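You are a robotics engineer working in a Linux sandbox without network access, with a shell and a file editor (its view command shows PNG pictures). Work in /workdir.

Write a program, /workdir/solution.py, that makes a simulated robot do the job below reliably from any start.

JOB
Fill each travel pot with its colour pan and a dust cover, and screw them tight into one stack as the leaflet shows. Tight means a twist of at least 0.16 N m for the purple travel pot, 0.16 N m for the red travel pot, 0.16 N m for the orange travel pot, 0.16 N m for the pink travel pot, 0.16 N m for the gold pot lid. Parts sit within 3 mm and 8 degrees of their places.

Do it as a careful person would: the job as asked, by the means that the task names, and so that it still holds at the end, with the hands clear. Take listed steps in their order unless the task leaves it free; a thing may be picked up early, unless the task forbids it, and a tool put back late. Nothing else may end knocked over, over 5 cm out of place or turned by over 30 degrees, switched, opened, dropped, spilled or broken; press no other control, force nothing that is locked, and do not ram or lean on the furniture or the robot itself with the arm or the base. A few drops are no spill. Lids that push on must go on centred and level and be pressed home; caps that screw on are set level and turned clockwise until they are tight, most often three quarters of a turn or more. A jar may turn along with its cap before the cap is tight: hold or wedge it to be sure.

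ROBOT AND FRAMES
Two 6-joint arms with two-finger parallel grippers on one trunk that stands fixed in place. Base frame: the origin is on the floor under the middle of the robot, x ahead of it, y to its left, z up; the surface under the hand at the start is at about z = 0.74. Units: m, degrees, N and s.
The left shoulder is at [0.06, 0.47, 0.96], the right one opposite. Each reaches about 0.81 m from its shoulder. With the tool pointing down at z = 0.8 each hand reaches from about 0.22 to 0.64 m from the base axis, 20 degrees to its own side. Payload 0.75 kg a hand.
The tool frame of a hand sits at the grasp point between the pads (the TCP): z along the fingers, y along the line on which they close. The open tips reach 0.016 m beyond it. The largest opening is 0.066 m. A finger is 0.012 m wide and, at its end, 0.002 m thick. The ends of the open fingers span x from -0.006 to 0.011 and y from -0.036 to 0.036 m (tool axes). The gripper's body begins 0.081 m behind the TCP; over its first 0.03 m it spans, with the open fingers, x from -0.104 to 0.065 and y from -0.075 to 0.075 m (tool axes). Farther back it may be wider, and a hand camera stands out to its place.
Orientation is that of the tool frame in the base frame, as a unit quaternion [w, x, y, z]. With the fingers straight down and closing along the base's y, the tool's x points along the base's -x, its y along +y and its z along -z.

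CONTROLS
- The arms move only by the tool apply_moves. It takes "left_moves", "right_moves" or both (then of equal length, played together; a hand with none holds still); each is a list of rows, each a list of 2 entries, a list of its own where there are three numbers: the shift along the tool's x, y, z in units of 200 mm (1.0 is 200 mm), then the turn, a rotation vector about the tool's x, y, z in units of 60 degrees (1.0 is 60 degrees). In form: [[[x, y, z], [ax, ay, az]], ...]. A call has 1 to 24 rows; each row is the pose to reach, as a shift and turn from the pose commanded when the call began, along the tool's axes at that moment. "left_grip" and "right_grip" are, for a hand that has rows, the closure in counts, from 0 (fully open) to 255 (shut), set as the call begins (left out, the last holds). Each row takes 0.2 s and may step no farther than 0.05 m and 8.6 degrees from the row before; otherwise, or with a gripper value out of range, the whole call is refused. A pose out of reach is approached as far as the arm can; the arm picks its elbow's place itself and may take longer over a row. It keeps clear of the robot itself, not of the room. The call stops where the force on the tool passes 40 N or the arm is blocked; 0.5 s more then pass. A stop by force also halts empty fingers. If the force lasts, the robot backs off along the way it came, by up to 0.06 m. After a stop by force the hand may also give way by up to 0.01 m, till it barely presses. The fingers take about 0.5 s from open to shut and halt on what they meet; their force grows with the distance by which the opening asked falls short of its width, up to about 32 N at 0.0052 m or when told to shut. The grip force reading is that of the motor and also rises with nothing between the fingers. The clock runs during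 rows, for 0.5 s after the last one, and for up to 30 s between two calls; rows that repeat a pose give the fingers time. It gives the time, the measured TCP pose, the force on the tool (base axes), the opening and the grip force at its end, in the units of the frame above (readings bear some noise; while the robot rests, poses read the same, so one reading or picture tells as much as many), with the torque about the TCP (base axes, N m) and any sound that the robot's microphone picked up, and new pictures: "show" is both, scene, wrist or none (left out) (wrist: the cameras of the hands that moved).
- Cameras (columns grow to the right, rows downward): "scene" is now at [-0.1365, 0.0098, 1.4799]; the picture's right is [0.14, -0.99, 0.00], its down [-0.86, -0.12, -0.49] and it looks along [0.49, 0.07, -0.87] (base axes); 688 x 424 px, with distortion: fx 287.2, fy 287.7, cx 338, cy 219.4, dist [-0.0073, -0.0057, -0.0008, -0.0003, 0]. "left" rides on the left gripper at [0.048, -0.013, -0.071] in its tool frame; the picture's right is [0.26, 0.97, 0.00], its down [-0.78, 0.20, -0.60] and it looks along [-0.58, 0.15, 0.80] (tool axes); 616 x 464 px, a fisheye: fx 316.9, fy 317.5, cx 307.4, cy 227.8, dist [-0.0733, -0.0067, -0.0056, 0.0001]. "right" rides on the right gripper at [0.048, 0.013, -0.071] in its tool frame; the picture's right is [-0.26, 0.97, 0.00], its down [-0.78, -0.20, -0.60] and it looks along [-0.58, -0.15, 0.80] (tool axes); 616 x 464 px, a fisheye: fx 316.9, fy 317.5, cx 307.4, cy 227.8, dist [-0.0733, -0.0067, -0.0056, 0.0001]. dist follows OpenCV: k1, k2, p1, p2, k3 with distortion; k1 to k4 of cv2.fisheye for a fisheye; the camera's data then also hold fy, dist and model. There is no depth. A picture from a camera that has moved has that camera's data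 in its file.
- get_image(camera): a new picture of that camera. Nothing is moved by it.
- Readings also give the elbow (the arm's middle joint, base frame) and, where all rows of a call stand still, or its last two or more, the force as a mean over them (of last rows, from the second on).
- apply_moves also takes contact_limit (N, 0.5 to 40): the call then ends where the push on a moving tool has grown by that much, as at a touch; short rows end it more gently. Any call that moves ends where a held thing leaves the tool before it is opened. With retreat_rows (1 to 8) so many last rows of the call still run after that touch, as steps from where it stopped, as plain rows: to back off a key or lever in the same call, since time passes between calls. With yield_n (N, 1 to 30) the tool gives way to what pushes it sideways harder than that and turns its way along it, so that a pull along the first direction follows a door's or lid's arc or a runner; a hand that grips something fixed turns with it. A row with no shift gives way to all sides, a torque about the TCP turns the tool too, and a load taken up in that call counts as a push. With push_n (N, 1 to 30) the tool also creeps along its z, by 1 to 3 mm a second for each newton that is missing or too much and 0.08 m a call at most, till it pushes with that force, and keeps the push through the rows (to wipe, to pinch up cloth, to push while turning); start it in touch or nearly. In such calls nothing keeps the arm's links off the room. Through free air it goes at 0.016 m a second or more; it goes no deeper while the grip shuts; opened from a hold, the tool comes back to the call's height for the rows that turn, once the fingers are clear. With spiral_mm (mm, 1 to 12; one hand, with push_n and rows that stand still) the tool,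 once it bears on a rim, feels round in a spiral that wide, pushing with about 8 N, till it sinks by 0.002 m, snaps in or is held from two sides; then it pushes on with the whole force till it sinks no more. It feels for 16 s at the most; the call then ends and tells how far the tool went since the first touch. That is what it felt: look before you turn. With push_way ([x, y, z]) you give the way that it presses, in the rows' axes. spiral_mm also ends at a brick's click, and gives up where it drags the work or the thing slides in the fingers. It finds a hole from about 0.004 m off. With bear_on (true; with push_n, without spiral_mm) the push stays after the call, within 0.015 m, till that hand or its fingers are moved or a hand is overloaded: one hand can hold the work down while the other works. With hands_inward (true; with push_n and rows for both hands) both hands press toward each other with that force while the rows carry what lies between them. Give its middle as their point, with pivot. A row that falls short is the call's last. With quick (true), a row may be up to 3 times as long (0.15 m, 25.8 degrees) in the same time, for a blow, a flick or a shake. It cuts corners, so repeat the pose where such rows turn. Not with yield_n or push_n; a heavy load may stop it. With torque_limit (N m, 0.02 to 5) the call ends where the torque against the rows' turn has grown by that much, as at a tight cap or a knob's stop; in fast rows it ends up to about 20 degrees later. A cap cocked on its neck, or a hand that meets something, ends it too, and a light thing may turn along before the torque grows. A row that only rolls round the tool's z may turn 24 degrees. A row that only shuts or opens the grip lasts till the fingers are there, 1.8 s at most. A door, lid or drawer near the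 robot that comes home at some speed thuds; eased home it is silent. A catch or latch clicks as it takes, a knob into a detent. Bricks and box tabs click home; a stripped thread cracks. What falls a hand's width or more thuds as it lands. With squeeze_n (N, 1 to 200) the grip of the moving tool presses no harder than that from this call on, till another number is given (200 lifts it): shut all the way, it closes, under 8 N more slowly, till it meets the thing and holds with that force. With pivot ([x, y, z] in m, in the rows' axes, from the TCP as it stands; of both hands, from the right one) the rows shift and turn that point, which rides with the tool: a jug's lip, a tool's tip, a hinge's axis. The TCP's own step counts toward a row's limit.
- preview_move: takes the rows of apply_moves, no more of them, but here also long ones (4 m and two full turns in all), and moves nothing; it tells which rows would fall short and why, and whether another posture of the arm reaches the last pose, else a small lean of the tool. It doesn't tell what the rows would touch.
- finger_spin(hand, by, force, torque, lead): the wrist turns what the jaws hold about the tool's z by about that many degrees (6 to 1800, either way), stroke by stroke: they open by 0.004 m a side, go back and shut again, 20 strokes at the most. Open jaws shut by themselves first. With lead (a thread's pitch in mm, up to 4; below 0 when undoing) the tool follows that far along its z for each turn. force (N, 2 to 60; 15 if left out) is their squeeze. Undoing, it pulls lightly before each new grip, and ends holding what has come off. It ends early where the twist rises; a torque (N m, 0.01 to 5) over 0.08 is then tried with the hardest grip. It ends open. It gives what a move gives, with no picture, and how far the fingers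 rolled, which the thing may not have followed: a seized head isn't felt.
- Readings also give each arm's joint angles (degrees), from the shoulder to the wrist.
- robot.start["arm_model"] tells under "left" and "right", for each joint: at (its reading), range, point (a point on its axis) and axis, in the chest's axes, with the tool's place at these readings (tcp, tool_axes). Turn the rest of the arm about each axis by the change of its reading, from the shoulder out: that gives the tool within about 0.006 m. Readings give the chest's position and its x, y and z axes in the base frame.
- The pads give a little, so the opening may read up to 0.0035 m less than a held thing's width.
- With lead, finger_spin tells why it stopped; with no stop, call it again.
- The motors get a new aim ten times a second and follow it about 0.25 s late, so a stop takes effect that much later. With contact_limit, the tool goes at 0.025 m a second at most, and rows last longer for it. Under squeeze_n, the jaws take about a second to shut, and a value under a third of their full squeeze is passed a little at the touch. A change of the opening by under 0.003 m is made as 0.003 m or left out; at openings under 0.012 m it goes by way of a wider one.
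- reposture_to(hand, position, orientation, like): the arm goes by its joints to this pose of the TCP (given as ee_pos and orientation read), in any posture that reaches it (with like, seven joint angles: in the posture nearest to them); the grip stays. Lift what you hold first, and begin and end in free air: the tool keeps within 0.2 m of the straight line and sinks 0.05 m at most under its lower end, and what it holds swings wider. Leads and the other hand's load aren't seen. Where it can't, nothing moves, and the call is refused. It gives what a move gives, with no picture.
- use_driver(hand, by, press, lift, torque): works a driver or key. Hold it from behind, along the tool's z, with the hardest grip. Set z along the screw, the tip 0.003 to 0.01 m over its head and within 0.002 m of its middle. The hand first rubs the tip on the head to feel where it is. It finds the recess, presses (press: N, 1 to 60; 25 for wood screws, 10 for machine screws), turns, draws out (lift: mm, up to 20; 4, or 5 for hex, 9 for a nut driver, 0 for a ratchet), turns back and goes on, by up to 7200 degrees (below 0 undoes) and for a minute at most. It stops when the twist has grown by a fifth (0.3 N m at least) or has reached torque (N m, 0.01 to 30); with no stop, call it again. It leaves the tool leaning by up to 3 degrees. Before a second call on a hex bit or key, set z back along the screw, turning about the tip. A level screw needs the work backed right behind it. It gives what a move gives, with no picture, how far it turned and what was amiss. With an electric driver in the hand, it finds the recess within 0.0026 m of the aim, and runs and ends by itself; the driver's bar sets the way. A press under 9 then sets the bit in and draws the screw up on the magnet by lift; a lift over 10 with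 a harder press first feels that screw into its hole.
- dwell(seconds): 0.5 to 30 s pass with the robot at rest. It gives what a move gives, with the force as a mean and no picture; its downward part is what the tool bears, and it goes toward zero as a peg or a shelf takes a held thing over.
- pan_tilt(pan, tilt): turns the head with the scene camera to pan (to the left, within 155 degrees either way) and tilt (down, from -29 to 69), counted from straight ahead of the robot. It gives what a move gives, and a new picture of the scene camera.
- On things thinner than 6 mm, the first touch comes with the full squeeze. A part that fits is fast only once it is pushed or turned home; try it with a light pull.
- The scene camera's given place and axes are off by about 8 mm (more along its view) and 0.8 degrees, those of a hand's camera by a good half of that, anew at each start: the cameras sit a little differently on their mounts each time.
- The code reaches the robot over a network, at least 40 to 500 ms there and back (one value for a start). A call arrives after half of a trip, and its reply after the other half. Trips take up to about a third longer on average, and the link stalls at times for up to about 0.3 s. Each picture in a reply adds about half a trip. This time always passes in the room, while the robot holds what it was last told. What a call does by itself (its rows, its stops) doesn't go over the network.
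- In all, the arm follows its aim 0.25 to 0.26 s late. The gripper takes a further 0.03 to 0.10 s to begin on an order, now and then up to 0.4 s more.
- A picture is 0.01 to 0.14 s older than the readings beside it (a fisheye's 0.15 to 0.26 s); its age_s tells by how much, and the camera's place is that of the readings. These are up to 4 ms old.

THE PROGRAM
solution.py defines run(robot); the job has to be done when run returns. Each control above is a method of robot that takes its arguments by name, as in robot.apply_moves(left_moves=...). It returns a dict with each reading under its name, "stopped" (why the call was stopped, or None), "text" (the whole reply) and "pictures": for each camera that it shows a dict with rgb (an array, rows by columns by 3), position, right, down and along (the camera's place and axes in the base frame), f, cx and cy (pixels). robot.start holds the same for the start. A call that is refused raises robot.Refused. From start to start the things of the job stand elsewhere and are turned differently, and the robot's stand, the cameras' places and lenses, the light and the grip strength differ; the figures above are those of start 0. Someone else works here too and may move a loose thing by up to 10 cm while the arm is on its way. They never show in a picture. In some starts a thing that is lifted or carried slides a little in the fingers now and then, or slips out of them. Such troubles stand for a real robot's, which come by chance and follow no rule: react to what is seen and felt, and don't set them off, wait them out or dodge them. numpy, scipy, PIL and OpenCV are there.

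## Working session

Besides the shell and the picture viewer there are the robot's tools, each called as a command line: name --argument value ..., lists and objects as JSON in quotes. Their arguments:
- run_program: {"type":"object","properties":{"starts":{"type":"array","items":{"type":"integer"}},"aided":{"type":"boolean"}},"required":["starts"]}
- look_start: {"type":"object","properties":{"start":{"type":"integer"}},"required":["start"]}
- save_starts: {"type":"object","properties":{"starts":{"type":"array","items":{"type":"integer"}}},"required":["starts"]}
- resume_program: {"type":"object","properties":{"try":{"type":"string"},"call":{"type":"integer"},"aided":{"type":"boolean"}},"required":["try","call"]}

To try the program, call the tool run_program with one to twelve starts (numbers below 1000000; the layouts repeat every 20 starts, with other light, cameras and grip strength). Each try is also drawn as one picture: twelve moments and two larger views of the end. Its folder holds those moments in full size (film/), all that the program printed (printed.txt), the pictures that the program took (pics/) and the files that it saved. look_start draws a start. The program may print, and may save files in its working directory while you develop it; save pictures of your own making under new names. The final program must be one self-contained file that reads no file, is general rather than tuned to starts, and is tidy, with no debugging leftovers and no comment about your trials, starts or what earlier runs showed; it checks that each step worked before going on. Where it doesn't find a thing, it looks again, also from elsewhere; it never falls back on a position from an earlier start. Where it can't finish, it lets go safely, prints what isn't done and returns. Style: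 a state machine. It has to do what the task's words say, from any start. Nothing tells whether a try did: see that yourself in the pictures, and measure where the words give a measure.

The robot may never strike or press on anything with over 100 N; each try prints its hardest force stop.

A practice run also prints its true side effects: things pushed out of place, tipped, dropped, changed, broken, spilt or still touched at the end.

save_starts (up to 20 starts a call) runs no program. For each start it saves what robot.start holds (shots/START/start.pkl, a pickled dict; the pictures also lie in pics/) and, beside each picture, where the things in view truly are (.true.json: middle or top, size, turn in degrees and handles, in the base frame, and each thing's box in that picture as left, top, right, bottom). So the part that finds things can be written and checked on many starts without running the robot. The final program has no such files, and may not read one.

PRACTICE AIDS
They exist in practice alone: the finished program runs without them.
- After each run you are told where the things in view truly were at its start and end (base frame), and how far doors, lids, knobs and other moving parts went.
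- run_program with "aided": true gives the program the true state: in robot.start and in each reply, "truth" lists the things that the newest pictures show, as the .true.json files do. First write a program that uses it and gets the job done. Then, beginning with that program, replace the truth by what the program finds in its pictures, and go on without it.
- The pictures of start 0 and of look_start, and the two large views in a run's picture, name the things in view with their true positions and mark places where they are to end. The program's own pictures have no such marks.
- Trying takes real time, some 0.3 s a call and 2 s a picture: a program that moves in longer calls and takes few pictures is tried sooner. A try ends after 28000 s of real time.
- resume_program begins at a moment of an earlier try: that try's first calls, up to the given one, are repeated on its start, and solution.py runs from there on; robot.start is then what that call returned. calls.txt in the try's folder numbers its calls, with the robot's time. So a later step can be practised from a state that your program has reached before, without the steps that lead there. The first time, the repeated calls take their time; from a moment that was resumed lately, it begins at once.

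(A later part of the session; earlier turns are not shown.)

```bash
cd /workdir; cat src/b_view.py
```

```text
# Colours in a light in which the table's wood has its usual one; those of the pots are of their inner walls.
WOOD, WHITE, CREAM, BLACK = (200, 160, 115), (268, 256, 244), (262, 240, 191), (43, 37, 33)
POT_COLOURS = {"purple pot": (55, 20, 68), "red pot": (99, 7, 10), "orange pot": (138, 51, 6), "pink pot": (146, 67, 84)}
PAN_COLOURS = {"purple pan": (135, 75, 144), "red pan": (195, 60, 62), "orange pan": (255, 120, 62), "pink pan": (262, 148, 178)}
LID_COLOURS = {"lid": [(220, 188, 107), (300, 290, 235), (310, 310, 315)], "": (205, 160, 108)}
LIGHT, GLARE = np.mgrid[-0.4:0.5:0.06, -10:100:10].reshape(2, -1, 1)

# One finger in the tool frame as x, y beyond its inner face, z.
FINGER_EDGES = MM * np.array([[[-2.14, 0.09, 14.2], [-27.22, 7.09, -55.9]], [[4.98, -0.14, 16.1], [-4.19, 0.13, 15.8]],
                              [[8.83, 3.4, 13.3], [15.36, 17.46, -19.1]]])
FINGER_OUTLINE = MM * np.array([[-4.5, 0, 16], [7, 0, 16.5], [9, 3.4, 13.3], [15.4, 17.5, -19], [18, 23, -33], [19, 41, -34],
                                [21, 44, -47], [5, 60, -80], [-33, 8, -72]])


def circle(radius, height, count):
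    angle = np.arange(count) * 2 * np.pi / count
    return np.stack([radius * np.cos(angle), radius * np.sin(angle), np.full(count, height)], axis=1)


def sample(image, pixels):
    if pixels.ndim == 2:
        return sample(image, pixels[None])[0]
    return cv2.remap(image, pixels.astype(np.float32), None, cv2.INTER_LINEAR)


def greyness(rgb):
    return 200 * rgb.min(axis=-1) / (rgb.max(axis=-1) + 10)


def balance(image):
    """The gain that gives the table's wood its usual colour. Paper is paler, the floor darker, and its red may be burnt out."""
    rgb = np.vstack([image[::4, ::4].reshape(-1, 3) + 0.01, WOOD])
    (red, green, _), cast = rgb.T, rgb / rgb[:, 1:2]
    wood = (abs(cast[:, 2] - 0.74) < 0.14) & (red > np.minimum(1.05 * green, 250)) & (red < 1.42 * green)
    wood &= cast[:, 2] < np.percentile(cast[wood, 2], 15) + 0.08
    wood &= green > 0.6 * np.percentile(green[wood], 90)
    return WOOD / np.median(cast[wood & (red < 250)], axis=0) / np.median(green[wood])


def lattice(span, way, other_span, other_way, step=0.0008):
    a, b = np.meshgrid(np.arange(-span, span, step), np.arange(-other_span, other_span, step))
    return np.outer(a, way) + np.outer(b, other_way)


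def upright(axis):
    """A frame whose third axis is the given one."""
    side = unit(cross(axis, np.array([1.0, 0, 0])))
    return np.array([cross(side, axis), side, axis]).T


class Shape:
    """A round part in mm: its solid rings (inner and outer radius, bottom, top), the circles that show as edges
    (radius, height, and +1, -1 or 0 for the near, the far or both sides), circles that lie on its paint, its
    colours by name ("" for those of look-alikes), and its grip (width, height of the fingertips, and how far above
    them the pads bear). Slack is how far glare may shift its edges."""

    def __init__(self, solids, edges, paint, colours, grip, metal_rim=False, slack=0.3):
        self.width, self.tips, self.bearing = MM * np.array(grip)
        self.opening = min(self.width + 0.016, OPEN)
        self.solids = MM * np.array(solids)
        self.edges = [(MM * radius, MM * height, side) for radius, height, side in edges]
        self.paint = np.vstack([circle(MM * radius, MM * height, 32) for radius, height in paint])
        self.colours, self.metal_rim, self.slack = colours, metal_rim, MM * slack
        self.radius, self.height = self.solids[:, 1].max(), self.solids[:, 3].max()

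    def visible(self, points, eye):
        along = points[:, None] + unit(eye - points)[:, None] * np.arange(1, 45)[:, None] * MM
        radial, height = np.hypot(along[..., 0], along[..., 1]), along[..., 2]
        hidden = [(radial > a) & (radial < b) & (height > c) & (height < d) for a, b, c, d in self.solids]
        return ~np.any(hidden, axis=(0, 2))

    def outline(self, eye, count):
        points = np.vstack([circle(radius, height, count) for radius, height, _ in self.edges])
        sides = np.repeat([side for _, _, side in self.edges], count)
        facing = (unit(points[:, :2]) * unit(eye - points)[:, :2]).sum(axis=1)
        return points[self.visible(points, eye) & (sides * facing >= np.choose(sides + 1, (0.03, 0, 0.1)))]


def pot(inside=((19.25, 31.3, 0),), paint=((19.2, 26), (19.2, 25)), colours=POT_COLOURS, below=0.0):
    """The shape of a pot, on top of so many mm of other pots."""
    edges = [*inside, (21.8, 31.3, -1), (24.9, 24.5, -1), (24.9, 0, 1)]
    return Shape([(0, 24.9, 0, below + 24.5), (19.25, 21.8, 0, below + 31.3)], [(r, below + z, side) for r, z, side in edges],
                 [(r, below + z) for r, z in paint], {**colours, "": WOOD}, (49.8, below + 4, 12))


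POT = pot()
BALM = pot([(19.0, 26.5, -1), (19.25, 31.3, 1)], [(21.8, 28), (23, 24.6), (24.45, 16)], {"black pot": BLACK})
SHOULDER = Shape([(0, 24.9, 0, 24.5)], [(24.9, 24.5, 0)], [(23, 24.6)], {}, (49.8, 4, 12))
PAN = Shape([(0, 18, 0, 10.5)], [(17.6, 10.5, 0)], [(14, 10.5)], {**PAN_COLOURS, "": WHITE}, (36, 5, 4), metal_rim=True)
COVER = Shape([(0, 18.55, 0, 1), (0, 6, 0, 10)], [(18.55, 1, 0)], [(15, 1)],
              {"cover": WHITE, "": list(PAN_COLOURS.values())}, (11, 3.5, 4))
LID = Shape([(0, 25, 0, 11), (0, 23, 0, 13)], [(24.5, 12.3, -1), (23.1, 13, 1), (24.9, 0, 1)], [(21, 13), (10, 13)],
            LID_COLOURS, (50, 3, 6), slack=0.6)


class Fit:
    """Where a picture shows a part: the middle of its foot, its axis and how well its edges agree."""

    def __init__(self, view, shape, place, axis, support, information):
        self.view, self.shape, self.place, self.axis, self.support = view, shape, place, axis, support
        position, turn = view.camera()
        self.name, self.seen = "", turn.T @ (place - position)
        way, distance = unit(self.seen), np.linalg.norm(self.seen)
        pixel = distance / view.focal[0]
        spread = np.linalg.inv(turn.T @ information @ turn + np.eye(3) / 0.05 ** 2) + (0.25 * pixel) ** 2 * np.eye(3)
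        spread += (0.35 * pixel * distance / shape.radius) ** 2 * np.outer(way, way)
        self.weight = np.linalg.cholesky(np.linalg.inv(spread)).T


class View:
    """A picture of a hand's camera with the joint angles at which it was taken."""

    def __init__(self, hand):
        picture = hand.reply["pictures"][hand.name]
        self.hand, self.q, self.width = hand, hand.q.copy(), hand.width
        self.focal = np.array([picture["f"], picture["fy"]])
        self.centre = np.array([picture["cx"] + 0.9, picture["cy"] + 0.3])
        self.dist = picture["dist"]
        self.image = cv2.GaussianBlur(picture["rgb"].astype(np.float32), (0, 0), 0.7)
        self.gain = balance(self.image)
        self.mask_fingers()

    def camera(self):
        (p, r), (offset, turn) = self.hand.pose(self.q), self.hand.mount()
        return p + r @ offset, r @ turn

    def pixels(self, points, camera=None):
        position, turn = camera or self.camera()
        local = (points - position) @ turn
        radial = np.hypot(local[..., 0], local[..., 1]) + 1e-12
        angle = np.minimum(np.arctan2(radial, local[..., 2]), 1.35)
        bent = angle * np.polyval(np.r_[self.dist[::-1], 1], angle * angle)
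        return local[..., :2] * (bent / radial)[..., None] * self.focal + self.centre

    def finger_points(self, points):
        moved = points + [0, self.width / 2, 0]
        return np.array([moved, moved * [1, -1, 1]])

    def mask_fingers(self):
        mask = np.zeros(self.image.shape[:2], np.uint8)
        cv2.circle(mask, tuple(self.centre.astype(int).tolist()), 300, 1, -1)
        share = np.linspace(0, 1, 8)[:, None]
        ring = FINGER_OUTLINE[:, None] * (1 - share) + np.roll(FINGER_OUTLINE, -1, axis=0)[:, None] * share
        for finger in self.finger_points(ring.reshape(-1, 3)):
            cv2.fillPoly(mask, [np.round(self.pixels(finger, self.hand.mount())).astype(np.int32)], 0)
        self.mask = cv2.erode(mask, np.ones((9, 9)), borderValue=0).astype(np.float32)

    def shows(self, pixels):
        return sample(self.mask, pixels) > 0.99

    def wooden(self, rgb):
        red, green, blue = np.moveaxis(rgb * self.gain, -1, 0)
        red = np.maximum(red, 1.25 * green * (rgb[..., 0] > 245))
        return (red > 100) & (abs(blue - 0.58 * red) < 0.14 * red) & (abs(green - 0.53 * red - 0.47 * blue) < 0.12 * (red - blue))

    def misfit(self, rgb, colours, shade=1.0):
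        """How far most of the samples are from the nearest of the colours, in more or less light and glare, perhaps burnt out."""
        looks = np.clip(shade * np.reshape(colours, (-1, 1, 3)) * np.exp(LIGHT) + GLARE, 0, 255 * self.gain)
        squares = (((rgb * self.gain)[:, None, None] - looks) ** 2).sum(axis=3) + ((20 * LIGHT) ** 2 + (0.2 * GLARE) ** 2)[:, 0]
        return np.percentile(np.sqrt(squares.min(axis=(1, 2))), 70) if len(rgb) >= 10 else np.inf

    def normals(self, points, tangents, camera):
        pixels = self.pixels(points, camera)
        along = unit(self.pixels(points + 1e-4 * tangents, camera) - pixels)
        return pixels, along[:, ::-1] * [-1, 1]

    def edges(self, pixels, normals, reach, ridge=False):
        """Offset along each normal to the nearest strong edge or grey line, and its strength."""
        steps = np.arange(-reach - 1, reach + 1.01, 0.5)
        lines = sample(self.image, pixels[:, None] + normals[:, None] * steps[:, None])
        if ridge:
            grey = greyness(lines)
            response = 2 * grey[:, 2:-2] - 0.5 * (grey[:, :-4] + grey[:, 4:])
            response = (response - response.min(axis=1, keepdims=True)) / 2
        else:
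            response = np.linalg.norm(lines[:, 3:-1] - lines[:, 1:-3], axis=2)
        steps = steps[2:-2]
        before, middle, after = response[:, :-2], response[:, 1:-1], response[:, 2:]
        peaks = middle * (middle >= before) * (middle >= after)
        best = np.arange(len(pixels)), np.argmax(peaks * np.exp(-0.5 * (steps[1:-1] / reach) ** 2), axis=1)
        bend = np.minimum(before[best] - 2 * middle[best] + after[best], -1e-6)
        return steps[1:-1][best[1]] + 0.25 * np.clip((before[best] - after[best]) / bend, -1, 1), peaks[best]

    def fit(self, shape, place, axis=UP, spread=(0.01, 0.01, 0.003), lean=1e-4):
        """Fits a part's edges, starting from a guess that is good to the given spread and lean."""
        camera, frame = self.camera(), upright(axis)
        distance = np.linalg.norm(place - camera[0])
        count, slack = int(np.clip(9 / distance, 28, 90)), max(0.9, shape.slack * self.focal[0] / distance)
        prior = np.diag(1 / np.r_[spread, lean, lean] ** 2)
        state = np.zeros(5)
        for reach in (3, 2, 2):
            turn, foot = rot(frame[:, :2] @ state[3:]) @ frame, place + state[:3]
            local = shape.outline(turn.T @ (camera[0] - foot), count)
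            arms = local @ turn.T
            pixels, normals = self.normals(foot + arms, unit(cross(turn[:, 2], arms)), camera)
            offsets, strengths = self.edges(pixels, normals, reach, shape.metal_rim)
            shown = self.shows(pixels)
            if shown.mean() < 0.3:
                return None
            slope = np.stack([((self.pixels(foot + arms + step, camera) - pixels) * normals).sum(axis=1) / 1e-5
                              for step in 1e-5 * np.eye(3)], axis=1)
            jac = np.hstack([slope, cross(arms, slope) @ frame[:, :2]])
            found, step = shown & (strengths > 4), np.zeros(5)
            for scale in (reach, reach / 2, reach / 4, reach / 4):
                weights = found / (1 + ((offsets - jac @ step) / scale) ** 2) / 0.7 ** 2
                normal = jac.T @ (jac * weights[:, None])
                step = np.linalg.solve(normal + prior, jac.T @ (weights * offsets) - prior @ state)
            state += step
        support = (found & (abs(offsets - jac @ step) < slack)).sum() / max(shown.sum(), 0.6 * len(shown))
        return Fit(self, shape, place + state[:3], rot(frame[:, :2] @ state[3:]) @ axis, support, normal[:3, :3])

    def search(self, shape, place, shifts, axis=UP):
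        """Tries a part at shifted places, and gives the one where its outline lies best on the picture's edges."""
        camera, frame = self.camera(), upright(axis)
        arms = shape.outline(frame.T @ (camera[0] - place), 36) @ frame.T
        normals = 1.5 * self.normals(place + arms, unit(cross(axis, arms)), camera)[1]
        pixels = self.pixels(place + shifts[:, None] + arms, camera)
        outside, inside, shown = sample(self.image, pixels + normals), sample(self.image, pixels - normals), self.shows(pixels)
        if shape.metal_rim:
            contrast = 2 * greyness(sample(self.image, pixels)) - greyness(outside) - greyness(inside)
        else:
            contrast = np.linalg.norm(outside - inside, axis=2)
        contrast = np.clip(contrast, 0, min(40, 46 / self.gain[1]))
        scores = (contrast * shown).sum(axis=1) / np.maximum(shown.sum(axis=1), 0.6 * len(arms))
        return place + shifts[scores.argmax()]

    def locate(self, shape, place, span, height_spread=0.0015):
        """Fits an upright part that stands within a span of a place."""
        place = self.search(shape, place, lattice(span, np.eye(3)[0], span, np.eye(3)[1]))
        return self.fit(shape, place, spread=(0.003, 0.003, height_spread))

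    def hide(self, load):
        """Takes a held part out of the picture."""
        position, turn = self.hand.pose(self.q)
        points = np.vstack([circle(outer + 0.0015, height, 24) for _, outer, *heights in load.part.shape.solids for height in heights])
        points = position + (load.foot + points @ upright(load.axis).T) @ turn.T
        cv2.fillConvexPoly(self.mask, cv2.convexHull(np.int32(self.pixels(points))), 0)

    def keep_within(self, points):
        inside = cv2.fillConvexPoly(np.zeros_like(self.mask), np.int32(np.round(self.pixels(points))), 1)
        self.mask *= inside

    def paint(self, shape, place, points):
        """The colours at those points of a part that can be seen."""
        pixels = self.pixels(place + points)
        return sample(self.image, pixels)[shape.visible(points, self.camera()[0] - place) & self.shows(pixels)]

    def name_of(self, shape, place, shade=1.0, margin=1.5):
        """The part that a shape standing at this place clearly is by its colours, if any."""
        if shape is BALM and self.misfit(self.paint(shape, place, circle(0.007, 0.029, 32)), CREAM) > 24:
            return ""
        rgb = self.paint(shape, place, shape.paint)
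        (best, name), (second, _) = sorted((self.misfit(rgb, colours, shade), name) for name, colours in shape.colours.items())[:2]
        return name if best < min(24, second - margin) else ""

    def on_wood(self, shape, place):
        around = self.wooden(self.paint(shape, place, circle(shape.radius + 0.006, 0, 32)))
        return len(around) >= 8 and around.mean() >= 0.4

    def bare(self, place, radius):
        """Whether only wood is seen around a place."""
        pixels = self.pixels(place + np.vstack([circle(ring, 0, int(1500 * ring)) for ring in np.arange(0.003, radius, 0.004)]))
        return (self.shows(pixels) & ~self.wooden(sample(self.image, pixels))).mean() < 0.025

    def detect(self, shapes=(POT, BALM, PAN, COVER, LID), height_spread=0.002):
        """Finds the parts that stand on the table by their round tops, seen from straight above."""
        position = self.camera()[0]
        cell, level = 0.0015, TABLE + 0.015
        half = min(1.3 * (position[2] - level), 0.36)
        span = np.arange(-half, half, cell)
        grid = np.dstack([*np.meshgrid(position[0] + span, position[1] + span), np.full((len(span),) * 2, level)])
        pixels = self.pixels(grid)
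        usable = np.float32(self.shows(pixels) & (np.hypot(span, span[:, None]) < half))
        plan = sample(self.image, pixels)
        gx, gy = cv2.Sobel(plan, -1, 1, 0) / 8, cv2.Sobel(plan, -1, 0, 1) / 8
        norm = usable / ((gx * gx + gy * gy).sum(axis=2) + 6.0 ** 2)
        fields = (gx * gx - gy * gy).sum(axis=2) * norm, 2 * (gx * gy).sum(axis=2) * norm
        rows, columns = np.mgrid[-24:25, -24:25]
        angle, fits = 2 * np.arctan2(rows, columns), []
        for shape in shapes:
            radius, height, _ = shape.edges[0]
            scale = (position[2] - level) / (position[2] - TABLE - height)
            ring = np.exp(-0.5 * ((np.hypot(rows, columns) - radius * scale / cell) / 0.8) ** 2)
            ring /= ring.sum()
            score = cv2.filter2D(fields[0], -1, ring * np.cos(angle)) + cv2.filter2D(fields[1], -1, ring * np.sin(angle))
            score /= np.maximum(cv2.filter2D(usable, -1, ring), 0.7)
            for top in grid[(score > 0.3) & (score == cv2.dilate(score, np.ones((13, 13))))]:
                place = position + (top - position) / scale - UP * height
                likely = self.on_wood(shape, place) and self.name_of(shape, place)
                fit = likely and self.fit(shape, place, spread=(0.01, 0.01, height_spread))
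                if fit and fit.support > 0.6:
                    fit.name = self.name_of(shape, fit.place)
                    fits += [fit] * bool(fit.name)
        kept = []
        for fit in sorted(fits, key=lambda f: -f.support - f.shape.radius / 0.02):
            if all(np.linalg.norm(fit.place - other.place) > 0.03 for other in kept):
                kept.append(fit)
        return kept


def fit_mount(hand, views):
    """Finds how the camera sits on the hand from the edges of the fingers."""
    share = [np.linspace(0, 1, count)[:, None] for count in (14, 5, 12)]
    points = np.vstack([a + (b - a) * t for (a, b), t in zip(FINGER_EDGES, share)])
    ahead = np.vstack([a + (b - a) * (t + 0.01) for (a, b), t in zip(FINGER_EDGES, share)])
    view = views[0]
    points, ahead = view.finger_points(points).reshape(-1, 3), view.finger_points(ahead).reshape(-1, 3)
    tangents = unit(ahead - points)
    grey = np.minimum(np.max([v.image.max(axis=2) for v in views], axis=0), 130)
    pixels, normals = view.normals(points, tangents, hand.nominal_mount)
    middles = view.pixels(view.finger_points(FINGER_EDGES.mean(axis=(0, 1))), hand.nominal_mount)
    outward = normals * np.sign(((pixels - np.repeat(middles, len(points) // 2, axis=0)) * normals).sum(axis=1))[:, None]
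    shifts = MM * np.mgrid[-15:16:1.5, -15:16:1.5, -27:28:1.5].reshape(3, -1).T @ hand.nominal_mount[1].T
    trials = view.pixels(points - shifts[:, None], hand.nominal_mount)
    contrast = (sample(grey, trials + 3 * outward) - sample(grey, trials - 3 * outward)).mean(axis=1)
    error = np.r_[shifts[contrast.argmax()], 0, 0, 0]
    expected, prior = np.array([0, 0, 0, -0.006, -0.002, 0]), np.eye(6) / 0.005 ** 2
    for reach in (6, 4, 3, 3):
        pixels, normals = view.normals(points, tangents, hand.mount(error))
        found = np.array([v.edges(pixels, normals, reach) for v in views])
        offsets = np.array([np.median(o[s >= np.median(s)]) for o, s in found.transpose(2, 1, 0)])
        jac = np.stack([((view.pixels(points, hand.mount(error + step)) - pixels) * normals).sum(axis=1) / 1e-6
                        for step in 1e-6 * np.eye(6)], axis=1)
        step = np.zeros(6)
        for scale in (reach, reach / 3, reach / 6):
            weights = 1 / (1 + ((offsets - jac @ step) / scale) ** 2) / 0.6 ** 2
            normal = jac.T @ (jac * weights[:, None]) + prior
            step = np.linalg.solve(normal, jac.T @ (weights * offsets) - prior @ (error - expected))
        error += step
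    hand.error[9:], hand.finger_fit = error, (error, normal)
    for v in views:
        v.mask_fingers()
```

```bash
cd /workdir; cat src/c_bench.py
```

```text
def group(fits, radius):
    """Groups the sightings of the same part."""
    groups = []
    for fit in sorted(fits, key=lambda f: -f.support):
        for members in groups:
            if members[0].name == fit.name and np.linalg.norm((members[0].place - fit.place)[:2]) < radius:
                members.append(fit)
                break
        else:
            groups.append([fit])
    return groups


def calibrate(hands, groups, scales):
    """Adjusts the joint offsets, base shift and camera mount of both arms until all sightings of each part agree.
    Each picture may be off a little on its own."""
    views = list(dict.fromkeys(fit.view for members in groups for fit in members))
    first_place, first_view = 30, 30 + 2 * len(groups)
    spread = np.r_[np.tile(np.r_[DEG * np.array([2, 2, 2, 4, 3, 4]), [0.003] * 3, np.ones(6)], 2), np.ones(2 * len(groups)),
                   np.tile(np.repeat([0.0003, 0.0014], 3), len(views))]
    state = np.r_[hands[0].error, hands[1].error, np.ravel([np.median([f.place[:2] for f in g], axis=0) for g in groups]),
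                  np.zeros(6 * len(views))]
    expected, prior = np.zeros(len(state)), np.diag(1 / spread ** 2)
    expected[first_place:first_view] = state[first_place:first_view]
    for k, hand in enumerate(hands):
        mount = slice(15 * k + 9, 15 * k + 15)
        expected[mount], prior[mount, mount] = hand.finger_fit
    for scale in scales:
        normal, gradient = prior.copy(), prior @ (state - expected)
        frames = {view: (view.camera(), view.hand.chain(view.q + view.hand.error[:6])) for view in views}
        for number, members in enumerate(groups):
            spot = first_place + 2 * number + np.arange(2)
            place = np.r_[state[spot], TABLE]
            for fit in members:
                (position, turn), (_, tool, axes, points) = frames[fit.view]
                own = first_view + 6 * views.index(fit.view) + np.arange(6)
                line = place - position
                loose = np.vstack([np.eye(3), cross(np.eye(3), line)]).T
                moves = np.vstack([cross(axes, place - points - fit.view.hand.error[6:9]), np.eye(3), tool.T, cross(tool.T, line)]).T
                jac = fit.weight @ turn.T @ np.hstack([-moves, np.eye(3)[:, :2], -loose])
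                miss = fit.weight @ (turn.T @ (line - loose @ state[own]) - fit.seen)
                columns = np.r_[15 * hands.index(fit.view.hand) + np.arange(15), spot, own]
                weight = 1 / (1 + miss @ miss / scale ** 2)
                normal[np.ix_(columns, columns)] += weight * jac.T @ jac
                gradient[columns] += weight * jac.T @ miss
        state -= np.linalg.solve(normal, gradient)
        hands[0].error, hands[1].error = state[:15].copy(), state[15:30].copy()


class Part:
    def __init__(self, name, shape, place, height=None):
        self.name, self.shape, self.place, self.height = name, shape, place, height or shape.height


class Load:
    """A part in a hand: its foot and its axis in the tool frame."""

    def __init__(self, hand, part, foot):
        position, turn = hand.pose()
        self.hand, self.part, self.foot, self.axis = hand, part, turn.T @ (foot - position), turn.T @ UP

    def place(self):
        position, turn = self.hand.pose()
        return position + turn @ self.foot

    def tilt(self):
        """The tilt of the hand at which the part is level; one too slight to be told by a picture is none."""
        tilt = np.arctan2(-self.axis[0], -self.axis[2]) / DEG
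        return tilt * (abs(tilt) > 1.5)

    def balls(self):
        ring = np.vstack([circle(self.part.shape.radius - 0.005, 0.005, 10), [0, 0, 0.005]])
        return np.c_[self.foot + ring @ upright(self.axis).T, np.full(len(ring), 0.005)]


class Bench:
    """The loose parts, the bare wood, and the room that all other things leave. Wherever a picture shows wood,
    the line of sight is free."""

    CORNER, CELL = np.array([0.1, -0.7, TABLE]), np.array([0.005, 0.005, 0.01])

    def __init__(self, views, parts):
        self.parts = parts
        cells = self.CORNER + self.CELL * np.moveaxis(np.mgrid[:160, :280, :1], 0, -1)[:, :, 0]
        heights = np.full(cells.shape[:2], 0.13)
        for view in views:
            wood = cv2.erode(np.float32(view.wooden(view.image)) * view.mask, np.ones((3, 3)))
            for level in np.arange(0, 0.13, 0.01):
                heights[(sample(wood, view.pixels(cells + level * UP)) > 0.99) & (heights > level)] = level
        for part in parts:
            heights[apart(cells, part.place) < part.shape.radius + 0.012] = 0
        heights = ndimage.grey_opening(heights, size=(3, 3))
        near, right = np.min([part.place[:2] for part in parts], axis=0)
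        left = cells[0, (heights[cells[:, 0, 0] > near] == 0).sum(axis=0) > 30, 1].max()
        standing = ndimage.distance_transform_edt(heights == 0) * self.CELL[0] > 0.034
        standing &= (cells[..., 0] > near) & (cells[..., 1] > right - 0.03) & (cells[..., 1] < left)
        self.spots = cells[::2, ::2][standing[::2, ::2]]
        heights[(cells[..., 0] < near - 0.02) | (cells[..., 1] > left - 0.01)] = 0
        blobs, _ = ndimage.label(heights > 0.125)
        leaflets = ndimage.binary_dilation((blobs > 0) & (np.bincount(blobs.ravel())[blobs] > 400), iterations=4) & (heights > 0)
        heights[leaflets] = np.minimum(1.4 * self.CELL[0] * np.cumsum(leaflets, axis=0), 0.23)[leaflets]
        heights[cells[..., 0] < 0.175] = 0.1
        self.heights = heights
        self.field = ndimage.distance_transform_edt(np.arange(32) * self.CELL[2] >= heights[..., None], sampling=self.CELL)

    def named(self, name):
        return [part for part in self.parts if part.name == name]

    def others(self, *parts):
        return [part for part in self.parts if part not in parts]

    def room(self, hand, stances, width, parts):
        """How far the hand keeps from the surroundings and the given parts."""
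        points, radii = hand.balls(stances, width)
        gaps = ndimage.map_coordinates(self.field, np.moveaxis((points - self.CORNER) / self.CELL, -1, 0), order=1, mode="nearest")
        for part in parts:
            beside, above = apart(points, part.place) - part.shape.radius, points[..., 2] - TABLE - part.height
            gaps = np.minimum(gaps, np.hypot(np.maximum(beside, 0), np.maximum(above, 0)))
        return (gaps - radii).min(axis=-1)

    def sightings(self, view, stack):
        """What a picture shows on the table, apart from the stack and what it hides."""
        eye, found = view.camera()[0], []
        for fit in view.detect():
            line = fit.place + fit.shape.height * UP + np.linspace(0, 1, 60)[:, None] * (eye - fit.place - fit.shape.height * UP)
            if not (stack and ((apart(line, stack.place) < 0.03) & (line[:, 2] < TABLE + stack.height + 0.015)).any()):
                found.append(fit)
        return found

    def route(self, hand, goal, parts):
        """The lowest arch to a stance that keeps clear of everything."""
        share = (1 - np.cos(np.linspace(0, np.pi, 41)))[:, None] / 2
        line = hand.stance() * (1 - share) + goal * share
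        best = -np.inf, None
        for height in np.arange(0, 0.2, 0.01):
            path = line + RISE * height * np.sin(np.pi * share).clip(0) ** 0.35
            path = hand.drawn_in(np.vstack([path[0], hand.bent(path[1:-1]), path[-1]]))
            room = self.room(hand, path, hand.width if hand.load else OPEN, parts)
            ends = [room[end] + 0.2 * np.linalg.norm(path[:, :3] - path[end, :3], axis=1) for end in (0, -1)]
            spare = (room - np.minimum(np.minimum(*ends), 0.015)).min()
            if spare > best[0]:
                best = spare, path[1:]
            if spare > -0.002:
                break
        return best[1]

    def grasp(self, hand, shape, place, tilt, parts):
        """Cost and stance of the best grip on a part at a place with a given tilt."""
        swings = np.arange(-150.0, 151, 10)
        stances = gripping(hand, shape, place, swings, tilt)
        usable = hand.reaches(stances) & hand.reaches(stances + HOVER * RISE)
        if not usable.any():
            return np.inf, None
        stances = stances[usable]
        column = stances[:, None] + RISE * HOVER * np.array([[0], [0.4]])
        room = self.room(hand, column, shape.opening, parts).min(axis=1)
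        room = np.minimum(room, self.room(hand, stances + HOVER * RISE, OPEN, parts))
        costs = tilt / 25 + 20 * (tilt > SLANT) + abs(stances[:, 3]) / 400
        costs += hand.strain(stances) + (np.maximum(0.014 - room, 0) / 0.007) ** 2
        for k in np.argsort(costs)[:4]:
            if room[k] > 0.002 and hand.can_take(stances[k]):
                return costs[k], stances[k]
        return np.inf, None

    def best_grasp(self, hands, shape, place, parts, tilts=TILTS):
        return min((self.grasp(hand, shape, place, tilt, parts) for hand in hands for tilt in tilts), key=lambda option: option[0])

    def plan_move(self, hands, part, spots, costs, further=lambda spot: 0):
        """The cheapest way to carry a part to one of the spots: hand, grip, spot and the swing there."""
        others, best = self.others(part), (np.inf, None)
        for hand in hands:
            for tilt in TILTS:
                cost, stance = self.grasp(hand, part.shape, part.place, tilt, others)
                least, options = cost + costs + hand.strain(gripping(hand, part.shape, spots, 0, min(tilt, SLANT))), 0
                for k in np.argsort(least)[::5]:
                    if least[k] >= best[0] or options == 8:
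                        break
                    more, there = self.grasp(hand, part.shape, spots[k], min(tilt, SLANT), others)
                    if more < np.inf:
                        total, options = cost + costs[k] + more + further(spots[k]), options + 1
                        if total < best[0]:
                            best = total, (hand, stance, spots[k], there[3])
        return best[1]

    def rest_for(self, hand, site):
        """A spot near the hand where it can put its load down, and the swing there."""
        part = hand.load.part
        spots, costs = self.free_spots(part, site)
        costs += 5 * apart(spots, hand.stance()) + 4 * apart(spots, hand.shoulder)
        for spot in spots[np.argsort(costs)][::3]:
            cost, stance = self.grasp(hand, part.shape, spot, np.clip(hand.load.tilt(), -15, SLANT), self.others(part))
            if cost < 4:
                return spot, stance[3]
        raise Trouble("no place to put the %s down" % part.name)

    def free_spots(self, part, site):
        """Spots where a part can stand clear of the site, with a cost for distance and crowding."""
        gaps = np.min([apart(self.spots, other.place) - other.shape.radius for other in self.others(part)], axis=0) - part.shape.radius
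        free = (gaps > 0.016) & (apart(self.spots, site) > 0.1)
        return self.spots[free], 3 * apart(self.spots[free], part.place) + 25 * np.maximum(0.04 - gaps[free], 0)

    def hold_height(self, hand, place, parts, lowest=0.0):
        """The lowest height at which a level hand gets at the stack."""
        for height in np.arange(max(lowest, TABLE + 0.08), TABLE + 0.125, 0.005):
            way = hand.way_out(holding(hand, place, height))
            if self.room(hand, way, OPEN, parts).min() > 0.006 and all(map(hand.can_take, way)):
                return height
        return np.inf


def gripping(hand, shape, foot, swing, tilt):
    height = shape.tips + shape.bearing * np.cos(tilt * DEG) + 0.004 * np.sin(tilt * DEG)
    return hand.bringing(np.array([0, 0, 0.016 - shape.bearing]), foot + height * UP, swing, tilt)


def holding(hand, place, height):
    """The stance in which a level hand holds the stack."""
    return hand.bringing(np.array([0, 0, 0.005]), np.r_[place[:2], height], 0, 90)
```

```bash
cd /workdir; sed -n 1,320p src/d_job.py
```

```text
BASE = "black pot"
STEPS = [name for colour in ("purple", "red", "orange", "pink") for name in (colour + " pot", colour + " pan", "cover")] + ["lid"]
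SHAPES = [POT, PAN, COVER] * 4 + [LID]
PITCH, THREAD = 25.25 * MM, 4.0 * MM
SEATS = {PAN: 10.5 * MM, COVER: 21.0 * MM}
STROKE = 150.0
SWINGS = np.arange(-STROKE, STROKE + 1, 15)
PATIENCE = 50
# Aims for a landing on the neck, outward and sideways; the soft arm drifts outward where it bears on something.
LANDINGS = MM * np.array([[-0.6, 0, 0], [-0.6, 0.7, 0], [-0.6, -0.7, 0]])
# Stances of the left hand; the right one takes their mirror images.
PARK = np.array([0.25, 0.4, 1.02, 0, 0])
LOOKOUTS = np.array([[0.33, 0.22, 0.95, 43, 0], [0.45, 0.24, 0.95, 30, 0], [0.57, 0.2, 0.94, 25, 15], [0.47, 0.02, 0.93, -20, 22],
                     [0.34, 0.03, 0.91, 100, 0]])
MORE_LOOKOUTS = np.array([[0.42, 0.33, 0.93, 140, 0], [0.4, 0.1, 0.91, -70, 0], [0.28, 0.1, 0.91, 30, 0], [0.5, 0.35, 0.94, -30, 0]])


def mirrored(hand, stance):
    return stance * [1, hand.side, 1, hand.side, 1]


def pots_on(steps):
    """How many pots are screwed on after so many steps; the lid counts as one."""
    return (steps + 2) // 3


def final_tilts(shape):
    """The tilts of the grip by which a part may go onto the stack."""
    return TILTS[:3] if shape in SEATS else TILTS[:1]


class Job:
    """The state machine. Each state does one step, checks it and returns the next state."""

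    def __init__(self, robot):
        self.robot = robot
        self.hands = [Hand(robot, "left"), Hand(robot, "right")]
        self.parked = dict.fromkeys(self.hands, False)
        self.bench = self.site = self.builder = self.holder = self.holder_way = self.stack = self.top = None
        self.done = self.troubles = self.landings = 0
        self.caught, self.states = False, [0] * (len(STEPS) + 1)

    def run(self):
        state = self.survey
        while state and self.states[self.done] < PATIENCE + 5:
            self.states[self.done] += 1
            try:
                if self.states[self.done] == PATIENCE:
                    raise Trouble("too many tries")
                state = state()
            except (Trouble, self.robot.Refused, ValueError, cv2.error) as trouble:
                print("Trouble after %d of %d steps: %s" % (self.done, len(STEPS), trouble))
                self.troubles += 1
                state = self.recover
        print("Not done: " + ", ".join(STEPS[self.done:]) if self.done < len(STEPS) else "The stack is filled and tight.")

    # Moves

    def park(self, hand):
        if not self.parked[hand]:
            if self.bench and hand.stance()[4] < 60:
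                hand.go(*self.bench.route(hand, mirrored(hand, PARK), self.bench.parts), speed=0.25)
            else:
                hand.swing_to(mirrored(hand, PARK))
            self.parked[hand] = True

    def travel(self, hand, goal, **options):
        self.park(self.hands[hand is self.hands[0]])
        self.parked[hand] = False
        way = self.bench.route(hand, goal, self.bench.others(hand.load and hand.load.part)) if self.bench else [goal]
        hand.go(*way, speed=0.15 if hand.load else 0.25, **options)

    def close(self, hand, width, picture=False):
        hand.grip(0, picture)
        if not hand.holds(width):
            raise Trouble("no proper hold")

    def take(self, hand, part, foot, swing, tilt):
        """Comes down on a part and grips it."""
        stance = gripping(hand, part.shape, foot, swing, tilt)
        for _ in range(3):
            hand.go(stance, width=part.shape.opening)
            hand.settle(stance, 0.0008, 0.001, 3)
            self.close(hand, part.shape.width)
            if abs(hand.stance()[2] - stance[2]) < 0.0025:
                break
        hand.load = Load(hand, part, foot)
        hand.load.foot[1] = 0

    def let_go(self, hand, gap=0.016, rise=HOVER):
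        hand.grip(hand.width + gap)
        hand.load = None
        hand.go(hand.drawn_in(hand.stance() + rise * RISE))

    def pick(self, hand, part, stance):
        self.travel(hand, stance + HOVER * RISE, width=OPEN, picture=True)
        foot = self.find_part(View(hand), part).place
        part.place = np.r_[foot[:2], TABLE]
        self.take(hand, part, (foot + part.place) / 2, *stance[3:])
        width = hand.width
        hand.go(hand.stance() + 0.025 * RISE)
        if hand.width < width - 0.001:
            hand.go(hand.stance() - 0.01 * RISE, free=False)
            self.let_go(hand)
            raise Trouble("the %s has slid to the fingertips" % part.name)

    def put(self, hand, spot, swing):
        load = hand.load
        tilt = np.clip(load.tilt(), -15, SLANT)
        self.travel(hand, hand.bringing(load.foot, spot, swing, tilt) + 0.025 * RISE, picture=True)
        seen = self.find_load(View(hand))
        stance = hand.bringing(load.foot, spot + 0.004 * UP * (not seen), swing, load.tilt())
        if not hand.can_take(stance):
            stance = hand.bringing(load.foot, spot + load.part.shape.radius * np.sin(abs(load.tilt() - tilt) * DEG) * UP, swing, tilt)
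        hand.go(stance)
        if hand.stance()[2] > stance[2] + 0.001:
            hand.go(stance - 0.0005 * RISE, free=False)
        load.part.place = spot
        self.let_go(hand)

    def carry(self, part, plan):
        if not plan:
            raise Trouble("no way to move the " + part.name)
        hand, stance, spot, swing = plan
        self.pick(hand, part, stance)
        if self.taken(hand, spot, swing):
            self.bench.spots = self.bench.spots[apart(self.bench.spots, spot) > 0.03]
            self.put(hand, part.place, stance[3])
            raise Trouble("something lies where the %s was to go" % part.name)
        self.put(hand, spot, swing)

    def stage(self, part, later):
        """Brings a part to where the builder can take it for the stack, or else nearer to there."""
        bench, builder = self.bench, self.builder
        spots, costs = bench.free_spots(part, self.site)
        strain = builder.strain(gripping(builder, part.shape, spots, 0, final_tilts(part.shape)[-1] / 2))
        costs += np.minimum(strain, 3 + 10 * apart(spots, builder.shoulder)) + 100 * (apart(spots, part.place) < 0.02)
        others = bench.others(part) + later

        def further(spot):
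            cost = bench.best_grasp([builder], part.shape, spot, others, final_tilts(part.shape))[0]
            return cost if cost < 3 else 5 + bench.best_grasp([builder], part.shape, spot, others)[0]

        self.carry(part, bench.plan_move(self.hands, part, spots, costs, further))

    def look_at_stack(self, swings):
        """Takes the builder to where it sees the top of the stack beside what it holds."""
        hand = self.builder
        tip = hand.load.foot[2] if hand.load else 0.022
        stances = hand.bringing(np.array([0.03, 0, tip + 0.022]), self.stack.place + self.stack.height * UP, swings, 0)
        room = self.bench.room(hand, stances, OPEN, self.bench.others(self.stack, hand.load and hand.load.part))
        costs = abs(swings - hand.stance()[3]) / 90 + 100 * ~hand.reaches(stances) + 100 * np.maximum(0.015 - room, 0)
        self.travel(hand, hand.drawn_in(stances[costs.argmin()]), picture=True, **({} if hand.load else {"width": OPEN}))
        return View(hand), swings[costs.argmin()]

    def come_over_mouth(self, swings, shift=(0, 0, 0)):
        """Brings the load level over the stack's mouth. Gives that stance."""
        hand, load = self.builder, self.builder.load
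        view, swing = self.look_at_stack(swings)
        if (not self.find_load(view) or abs(load.tilt()) > final_tilts(load.part.shape)[-1] + 10
                or load.foot[2] > 0.028 + load.part.shape.tips):
            raise Trouble("the %s has slid in the fingers" % load.part.name)
        view.hide(load)
        if not self.find_top(view, pots_on(self.done)):
            raise Trouble("the stack is not where it was")
        aim = self.top + rot(hand.bearing(self.top) * UP) @ shift + (POT.height + 0.003) * UP
        stance = hand.bringing(load.foot, aim, swing, load.tilt())
        hand.go(stance + 0.012 * RISE, stance, speed=0.1)
        hand.settle(stance, 0.0007, 0.0015)
        return stance

    def withdraw(self):
        """The holder lets go and leaves along the way it came."""
        holder, way = self.holder, self.holder_way
        holder.grip(OPEN)
        holder.go(*way[min(np.linalg.norm(way - holder.stance(), axis=1).argmin() + 1, len(way) - 1):])
        self.holder_way = None

    def nudge(self):
        """Moves a part that may lie askew on the stack to the middle, from two sides."""
        hand = self.builder
        for swing in (0, 90):
            stance = np.r_[self.stack.place + (self.stack.shape.height + 0.018) * UP, swing, 0]
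            self.travel(hand, stance + HOVER * RISE, width=OPEN)
            hand.go(stance)
            hand.settle(stance, 0.001, 0.001, 3)
            hand.grip(SHAPES[self.done].width + 0.001)
            self.let_go(hand, OPEN)

    def retake(self, foot, swing):
        """Grips the part of this step where it lies on the stack."""
        hand, part = self.builder, Part(STEPS[self.done], SHAPES[self.done], self.stack.place)
        self.travel(hand, gripping(hand, part.shape, foot, swing, 0) + 0.035 * RISE)
        self.take(hand, part, foot, swing, 0)

    def lower_stack(self, loose=0.0):
        hand = self.builder
        stance = hand.bringing(hand.load.foot, self.top + (PITCH + loose) * UP, hand.stance()[3], hand.load.tilt())
        if hand.stance()[2] > stance[2] + 0.005:
            hand.go(stance, free=False)

    def straighten(self):
        """Grips the pot or lid on the neck afresh, if it may lie askew in the fingers. Tells whether it sits level."""
        hand, load = self.builder, self.builder.load
        if load.part.shape is POT and not load.tilt() and abs(load.foot[0]) < 0.002:
            return True
        hand.press(0)
        hand.grip(OPEN)
        self.take(hand, load.part, self.top + (PITCH + THREAD) * UP, hand.stance()[3], 0)
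        hand.grip(0, picture=True)
        return self.find_load(View(hand)) and abs(hand.load.tilt()) < 4.5

    def wind_back(self, look):
        """Takes a fresh hold for a stroke, and looks, if asked to, whether the part lies in the middle of the pads."""
        hand, part = self.builder, self.builder.load.part
        hand.grip(OPEN)
        hand.roll(hand.stance()[3] - STROKE)
        self.close(hand, part.shape.width, look)
        if look and self.find_load(View(hand)) and abs(hand.load.foot[0]) > 0.002:
            self.take(hand, part, hand.load.place(), STROKE, 0)

    def on_neck(self, hand):
        """Whether the hand holds a pot or the lid that it has set on the stack."""
        part = hand.load and hand.load.part
        return part and hand.holds(part.shape.width) and part not in self.bench.parts and part.shape not in SEATS

    def note_thread(self, caught):
        pots = pots_on(self.done + caught)
        self.caught, self.stack.shape = caught, pot(below=pots * PITCH / MM) if pots else BALM
        self.stack.height = self.stack.shape.height

    def free(self, hand):
        """Puts down what a hand still holds and takes it up into free air."""
        load = hand.load
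        if load and hand.width > 0.6 * load.part.shape.width and load.part in self.bench.parts:
            hand.go(hand.drawn_in(hand.stance() + 0.02 * RISE), free=False)
            hand.swing_to(hand.stance())
            self.put(hand, *self.bench.rest_for(hand, self.site))
            return
        if load:
            self.bench.parts = self.bench.others(load.part)
        self.let_go(hand, 0.008 if hand.width < 0.04 else 0.016, 0.035)
        hand.swing_to(hand.stance())

    # Looks

    def taken(self, hand, spot, swing):
        """Looks past the load whether something has been moved onto the spot where it is to go."""
        load = hand.load
        stance = hand.drawn_in(hand.bringing(load.foot + [0.036, 0, 0.06], spot, swing, min(load.tilt(), SLANT)))
        if self.bench.room(hand, stance, hand.width, self.bench.others(load.part)) < 0.008:
            return False
        self.travel(hand, stance, picture=True)
        view = View(hand)
        seen = self.find_load(view)
        view.hide(load)
        return seen and not view.bare(spot, load.part.shape.radius + 0.006)

    def find_part(self, view, part):
        fit = view.locate(part.shape, part.place, 0.008, 0.0012)
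        if not fit or fit.support < (0.48 if part.shape is LID else 0.55):
            raise Trouble("the %s is not where it was" % part.name)
        if part is not self.stack and view.name_of(part.shape, fit.place, margin=8) not in (part.name, ""):
            raise Trouble("another part lies in the place of the " + part.name)
        return fit

    def find_load(self, view):
        """Measures how the load lies in the fingers; a pitch or a long drop has to earn its place by a clearly better fit."""
        hand, fits = view.hand, []
        load, (position, turn) = hand.load, hand.pose()
        if load.part.shape is not COVER:
            view.mask[:] = 1
        guesses = [(pitch, 0) for pitch in (0, 7, -7, 14, -14, 22, -22)] + [(0, 0.017)] * (load.part.shape in (POT, BALM))
        for pitch, drop in guesses:
            axis = turn @ rot([0, pitch * DEG, 0]) @ load.axis
            span = 0.008 if pitch or drop else 0.004
            foot = position + turn @ load.foot - drop * UP
            foot = view.search(load.part.shape, foot, lattice(span, turn[:, 0], span, turn[:, 2]), axis)
            fit = view.fit(load.part.shape, foot, axis, (0.0015,) * 3, 0.03)
            if fit and fit.support > 0.55:
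                fits.append((fit.support - abs(pitch) / 80 - 5 * drop, fit))
        view.mask_fingers()
        if fits:
            fit = max(fits, key=lambda option: option[0])[1]
            load.foot, load.axis = turn.T @ (fit.place - position), turn.T @ fit.axis
            return fit

    def find_top(self, view, pots, loose=0.0):
        """Finds the top pot of the stack, or its lid, if it stands level at the height it should."""
        foot = self.stack.place + (pots * PITCH + loose / 2) * UP
        fit = view.locate(LID if pots == pots_on(len(STEPS)) else SHOULDER, foot, 0.012, 0.003)
        if fit and fit.support > 0.5 and abs(fit.place[2] - foot[2]) < 0.007 + loose / 2:
            self.top, self.stack.place = np.r_[fit.place[:2], (fit.place[2] + foot[2]) / 2], np.r_[fit.place[:2], TABLE]
            return fit

    def find_filling(self, view):
        """Finds the pan or cover of this step, if it lies flat in the top pot."""
        shape = SHAPES[self.done]
        view.keep_within(self.top + circle(0.0185, POT.height, 40))
        seat = self.top + SEATS[shape] * UP
        fit = view.locate(shape, seat, 0.002, 0.003)
        if (fit and fit.support > 0.6 and abs(fit.place[2] - seat[2]) < 0.005
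                and view.name_of(shape, fit.place, shade=0.68) == STEPS[self.done]):
            return fit

    def find_stray(self, view):
        """Finds the pan or cover of this step, if it lies flat on the top pot's rim."""
        shape, rim = SHAPES[self.done], self.stack.place + self.stack.shape.height * UP
        fit = view.locate(shape, rim, 0.024, 0.003)
        if (fit and fit.support > 0.75 and apart(fit.place, rim) > 0.003 and abs(fit.place[2] - rim[2]) < 0.004
                and view.name_of(shape, fit.place) == STEPS[self.done]):
            return fit

    def find_stack(self, views):
        """Finds a stack that has been moved, with or without the pot of this step."""
        stack, shifts = self.stack, lattice(0.12, np.eye(3)[0], 0.12, np.eye(3)[1], 0.002)
        for caught in (True, False) if SHAPES[self.done] is POT else (False,):
            self.note_thread(caught)
```

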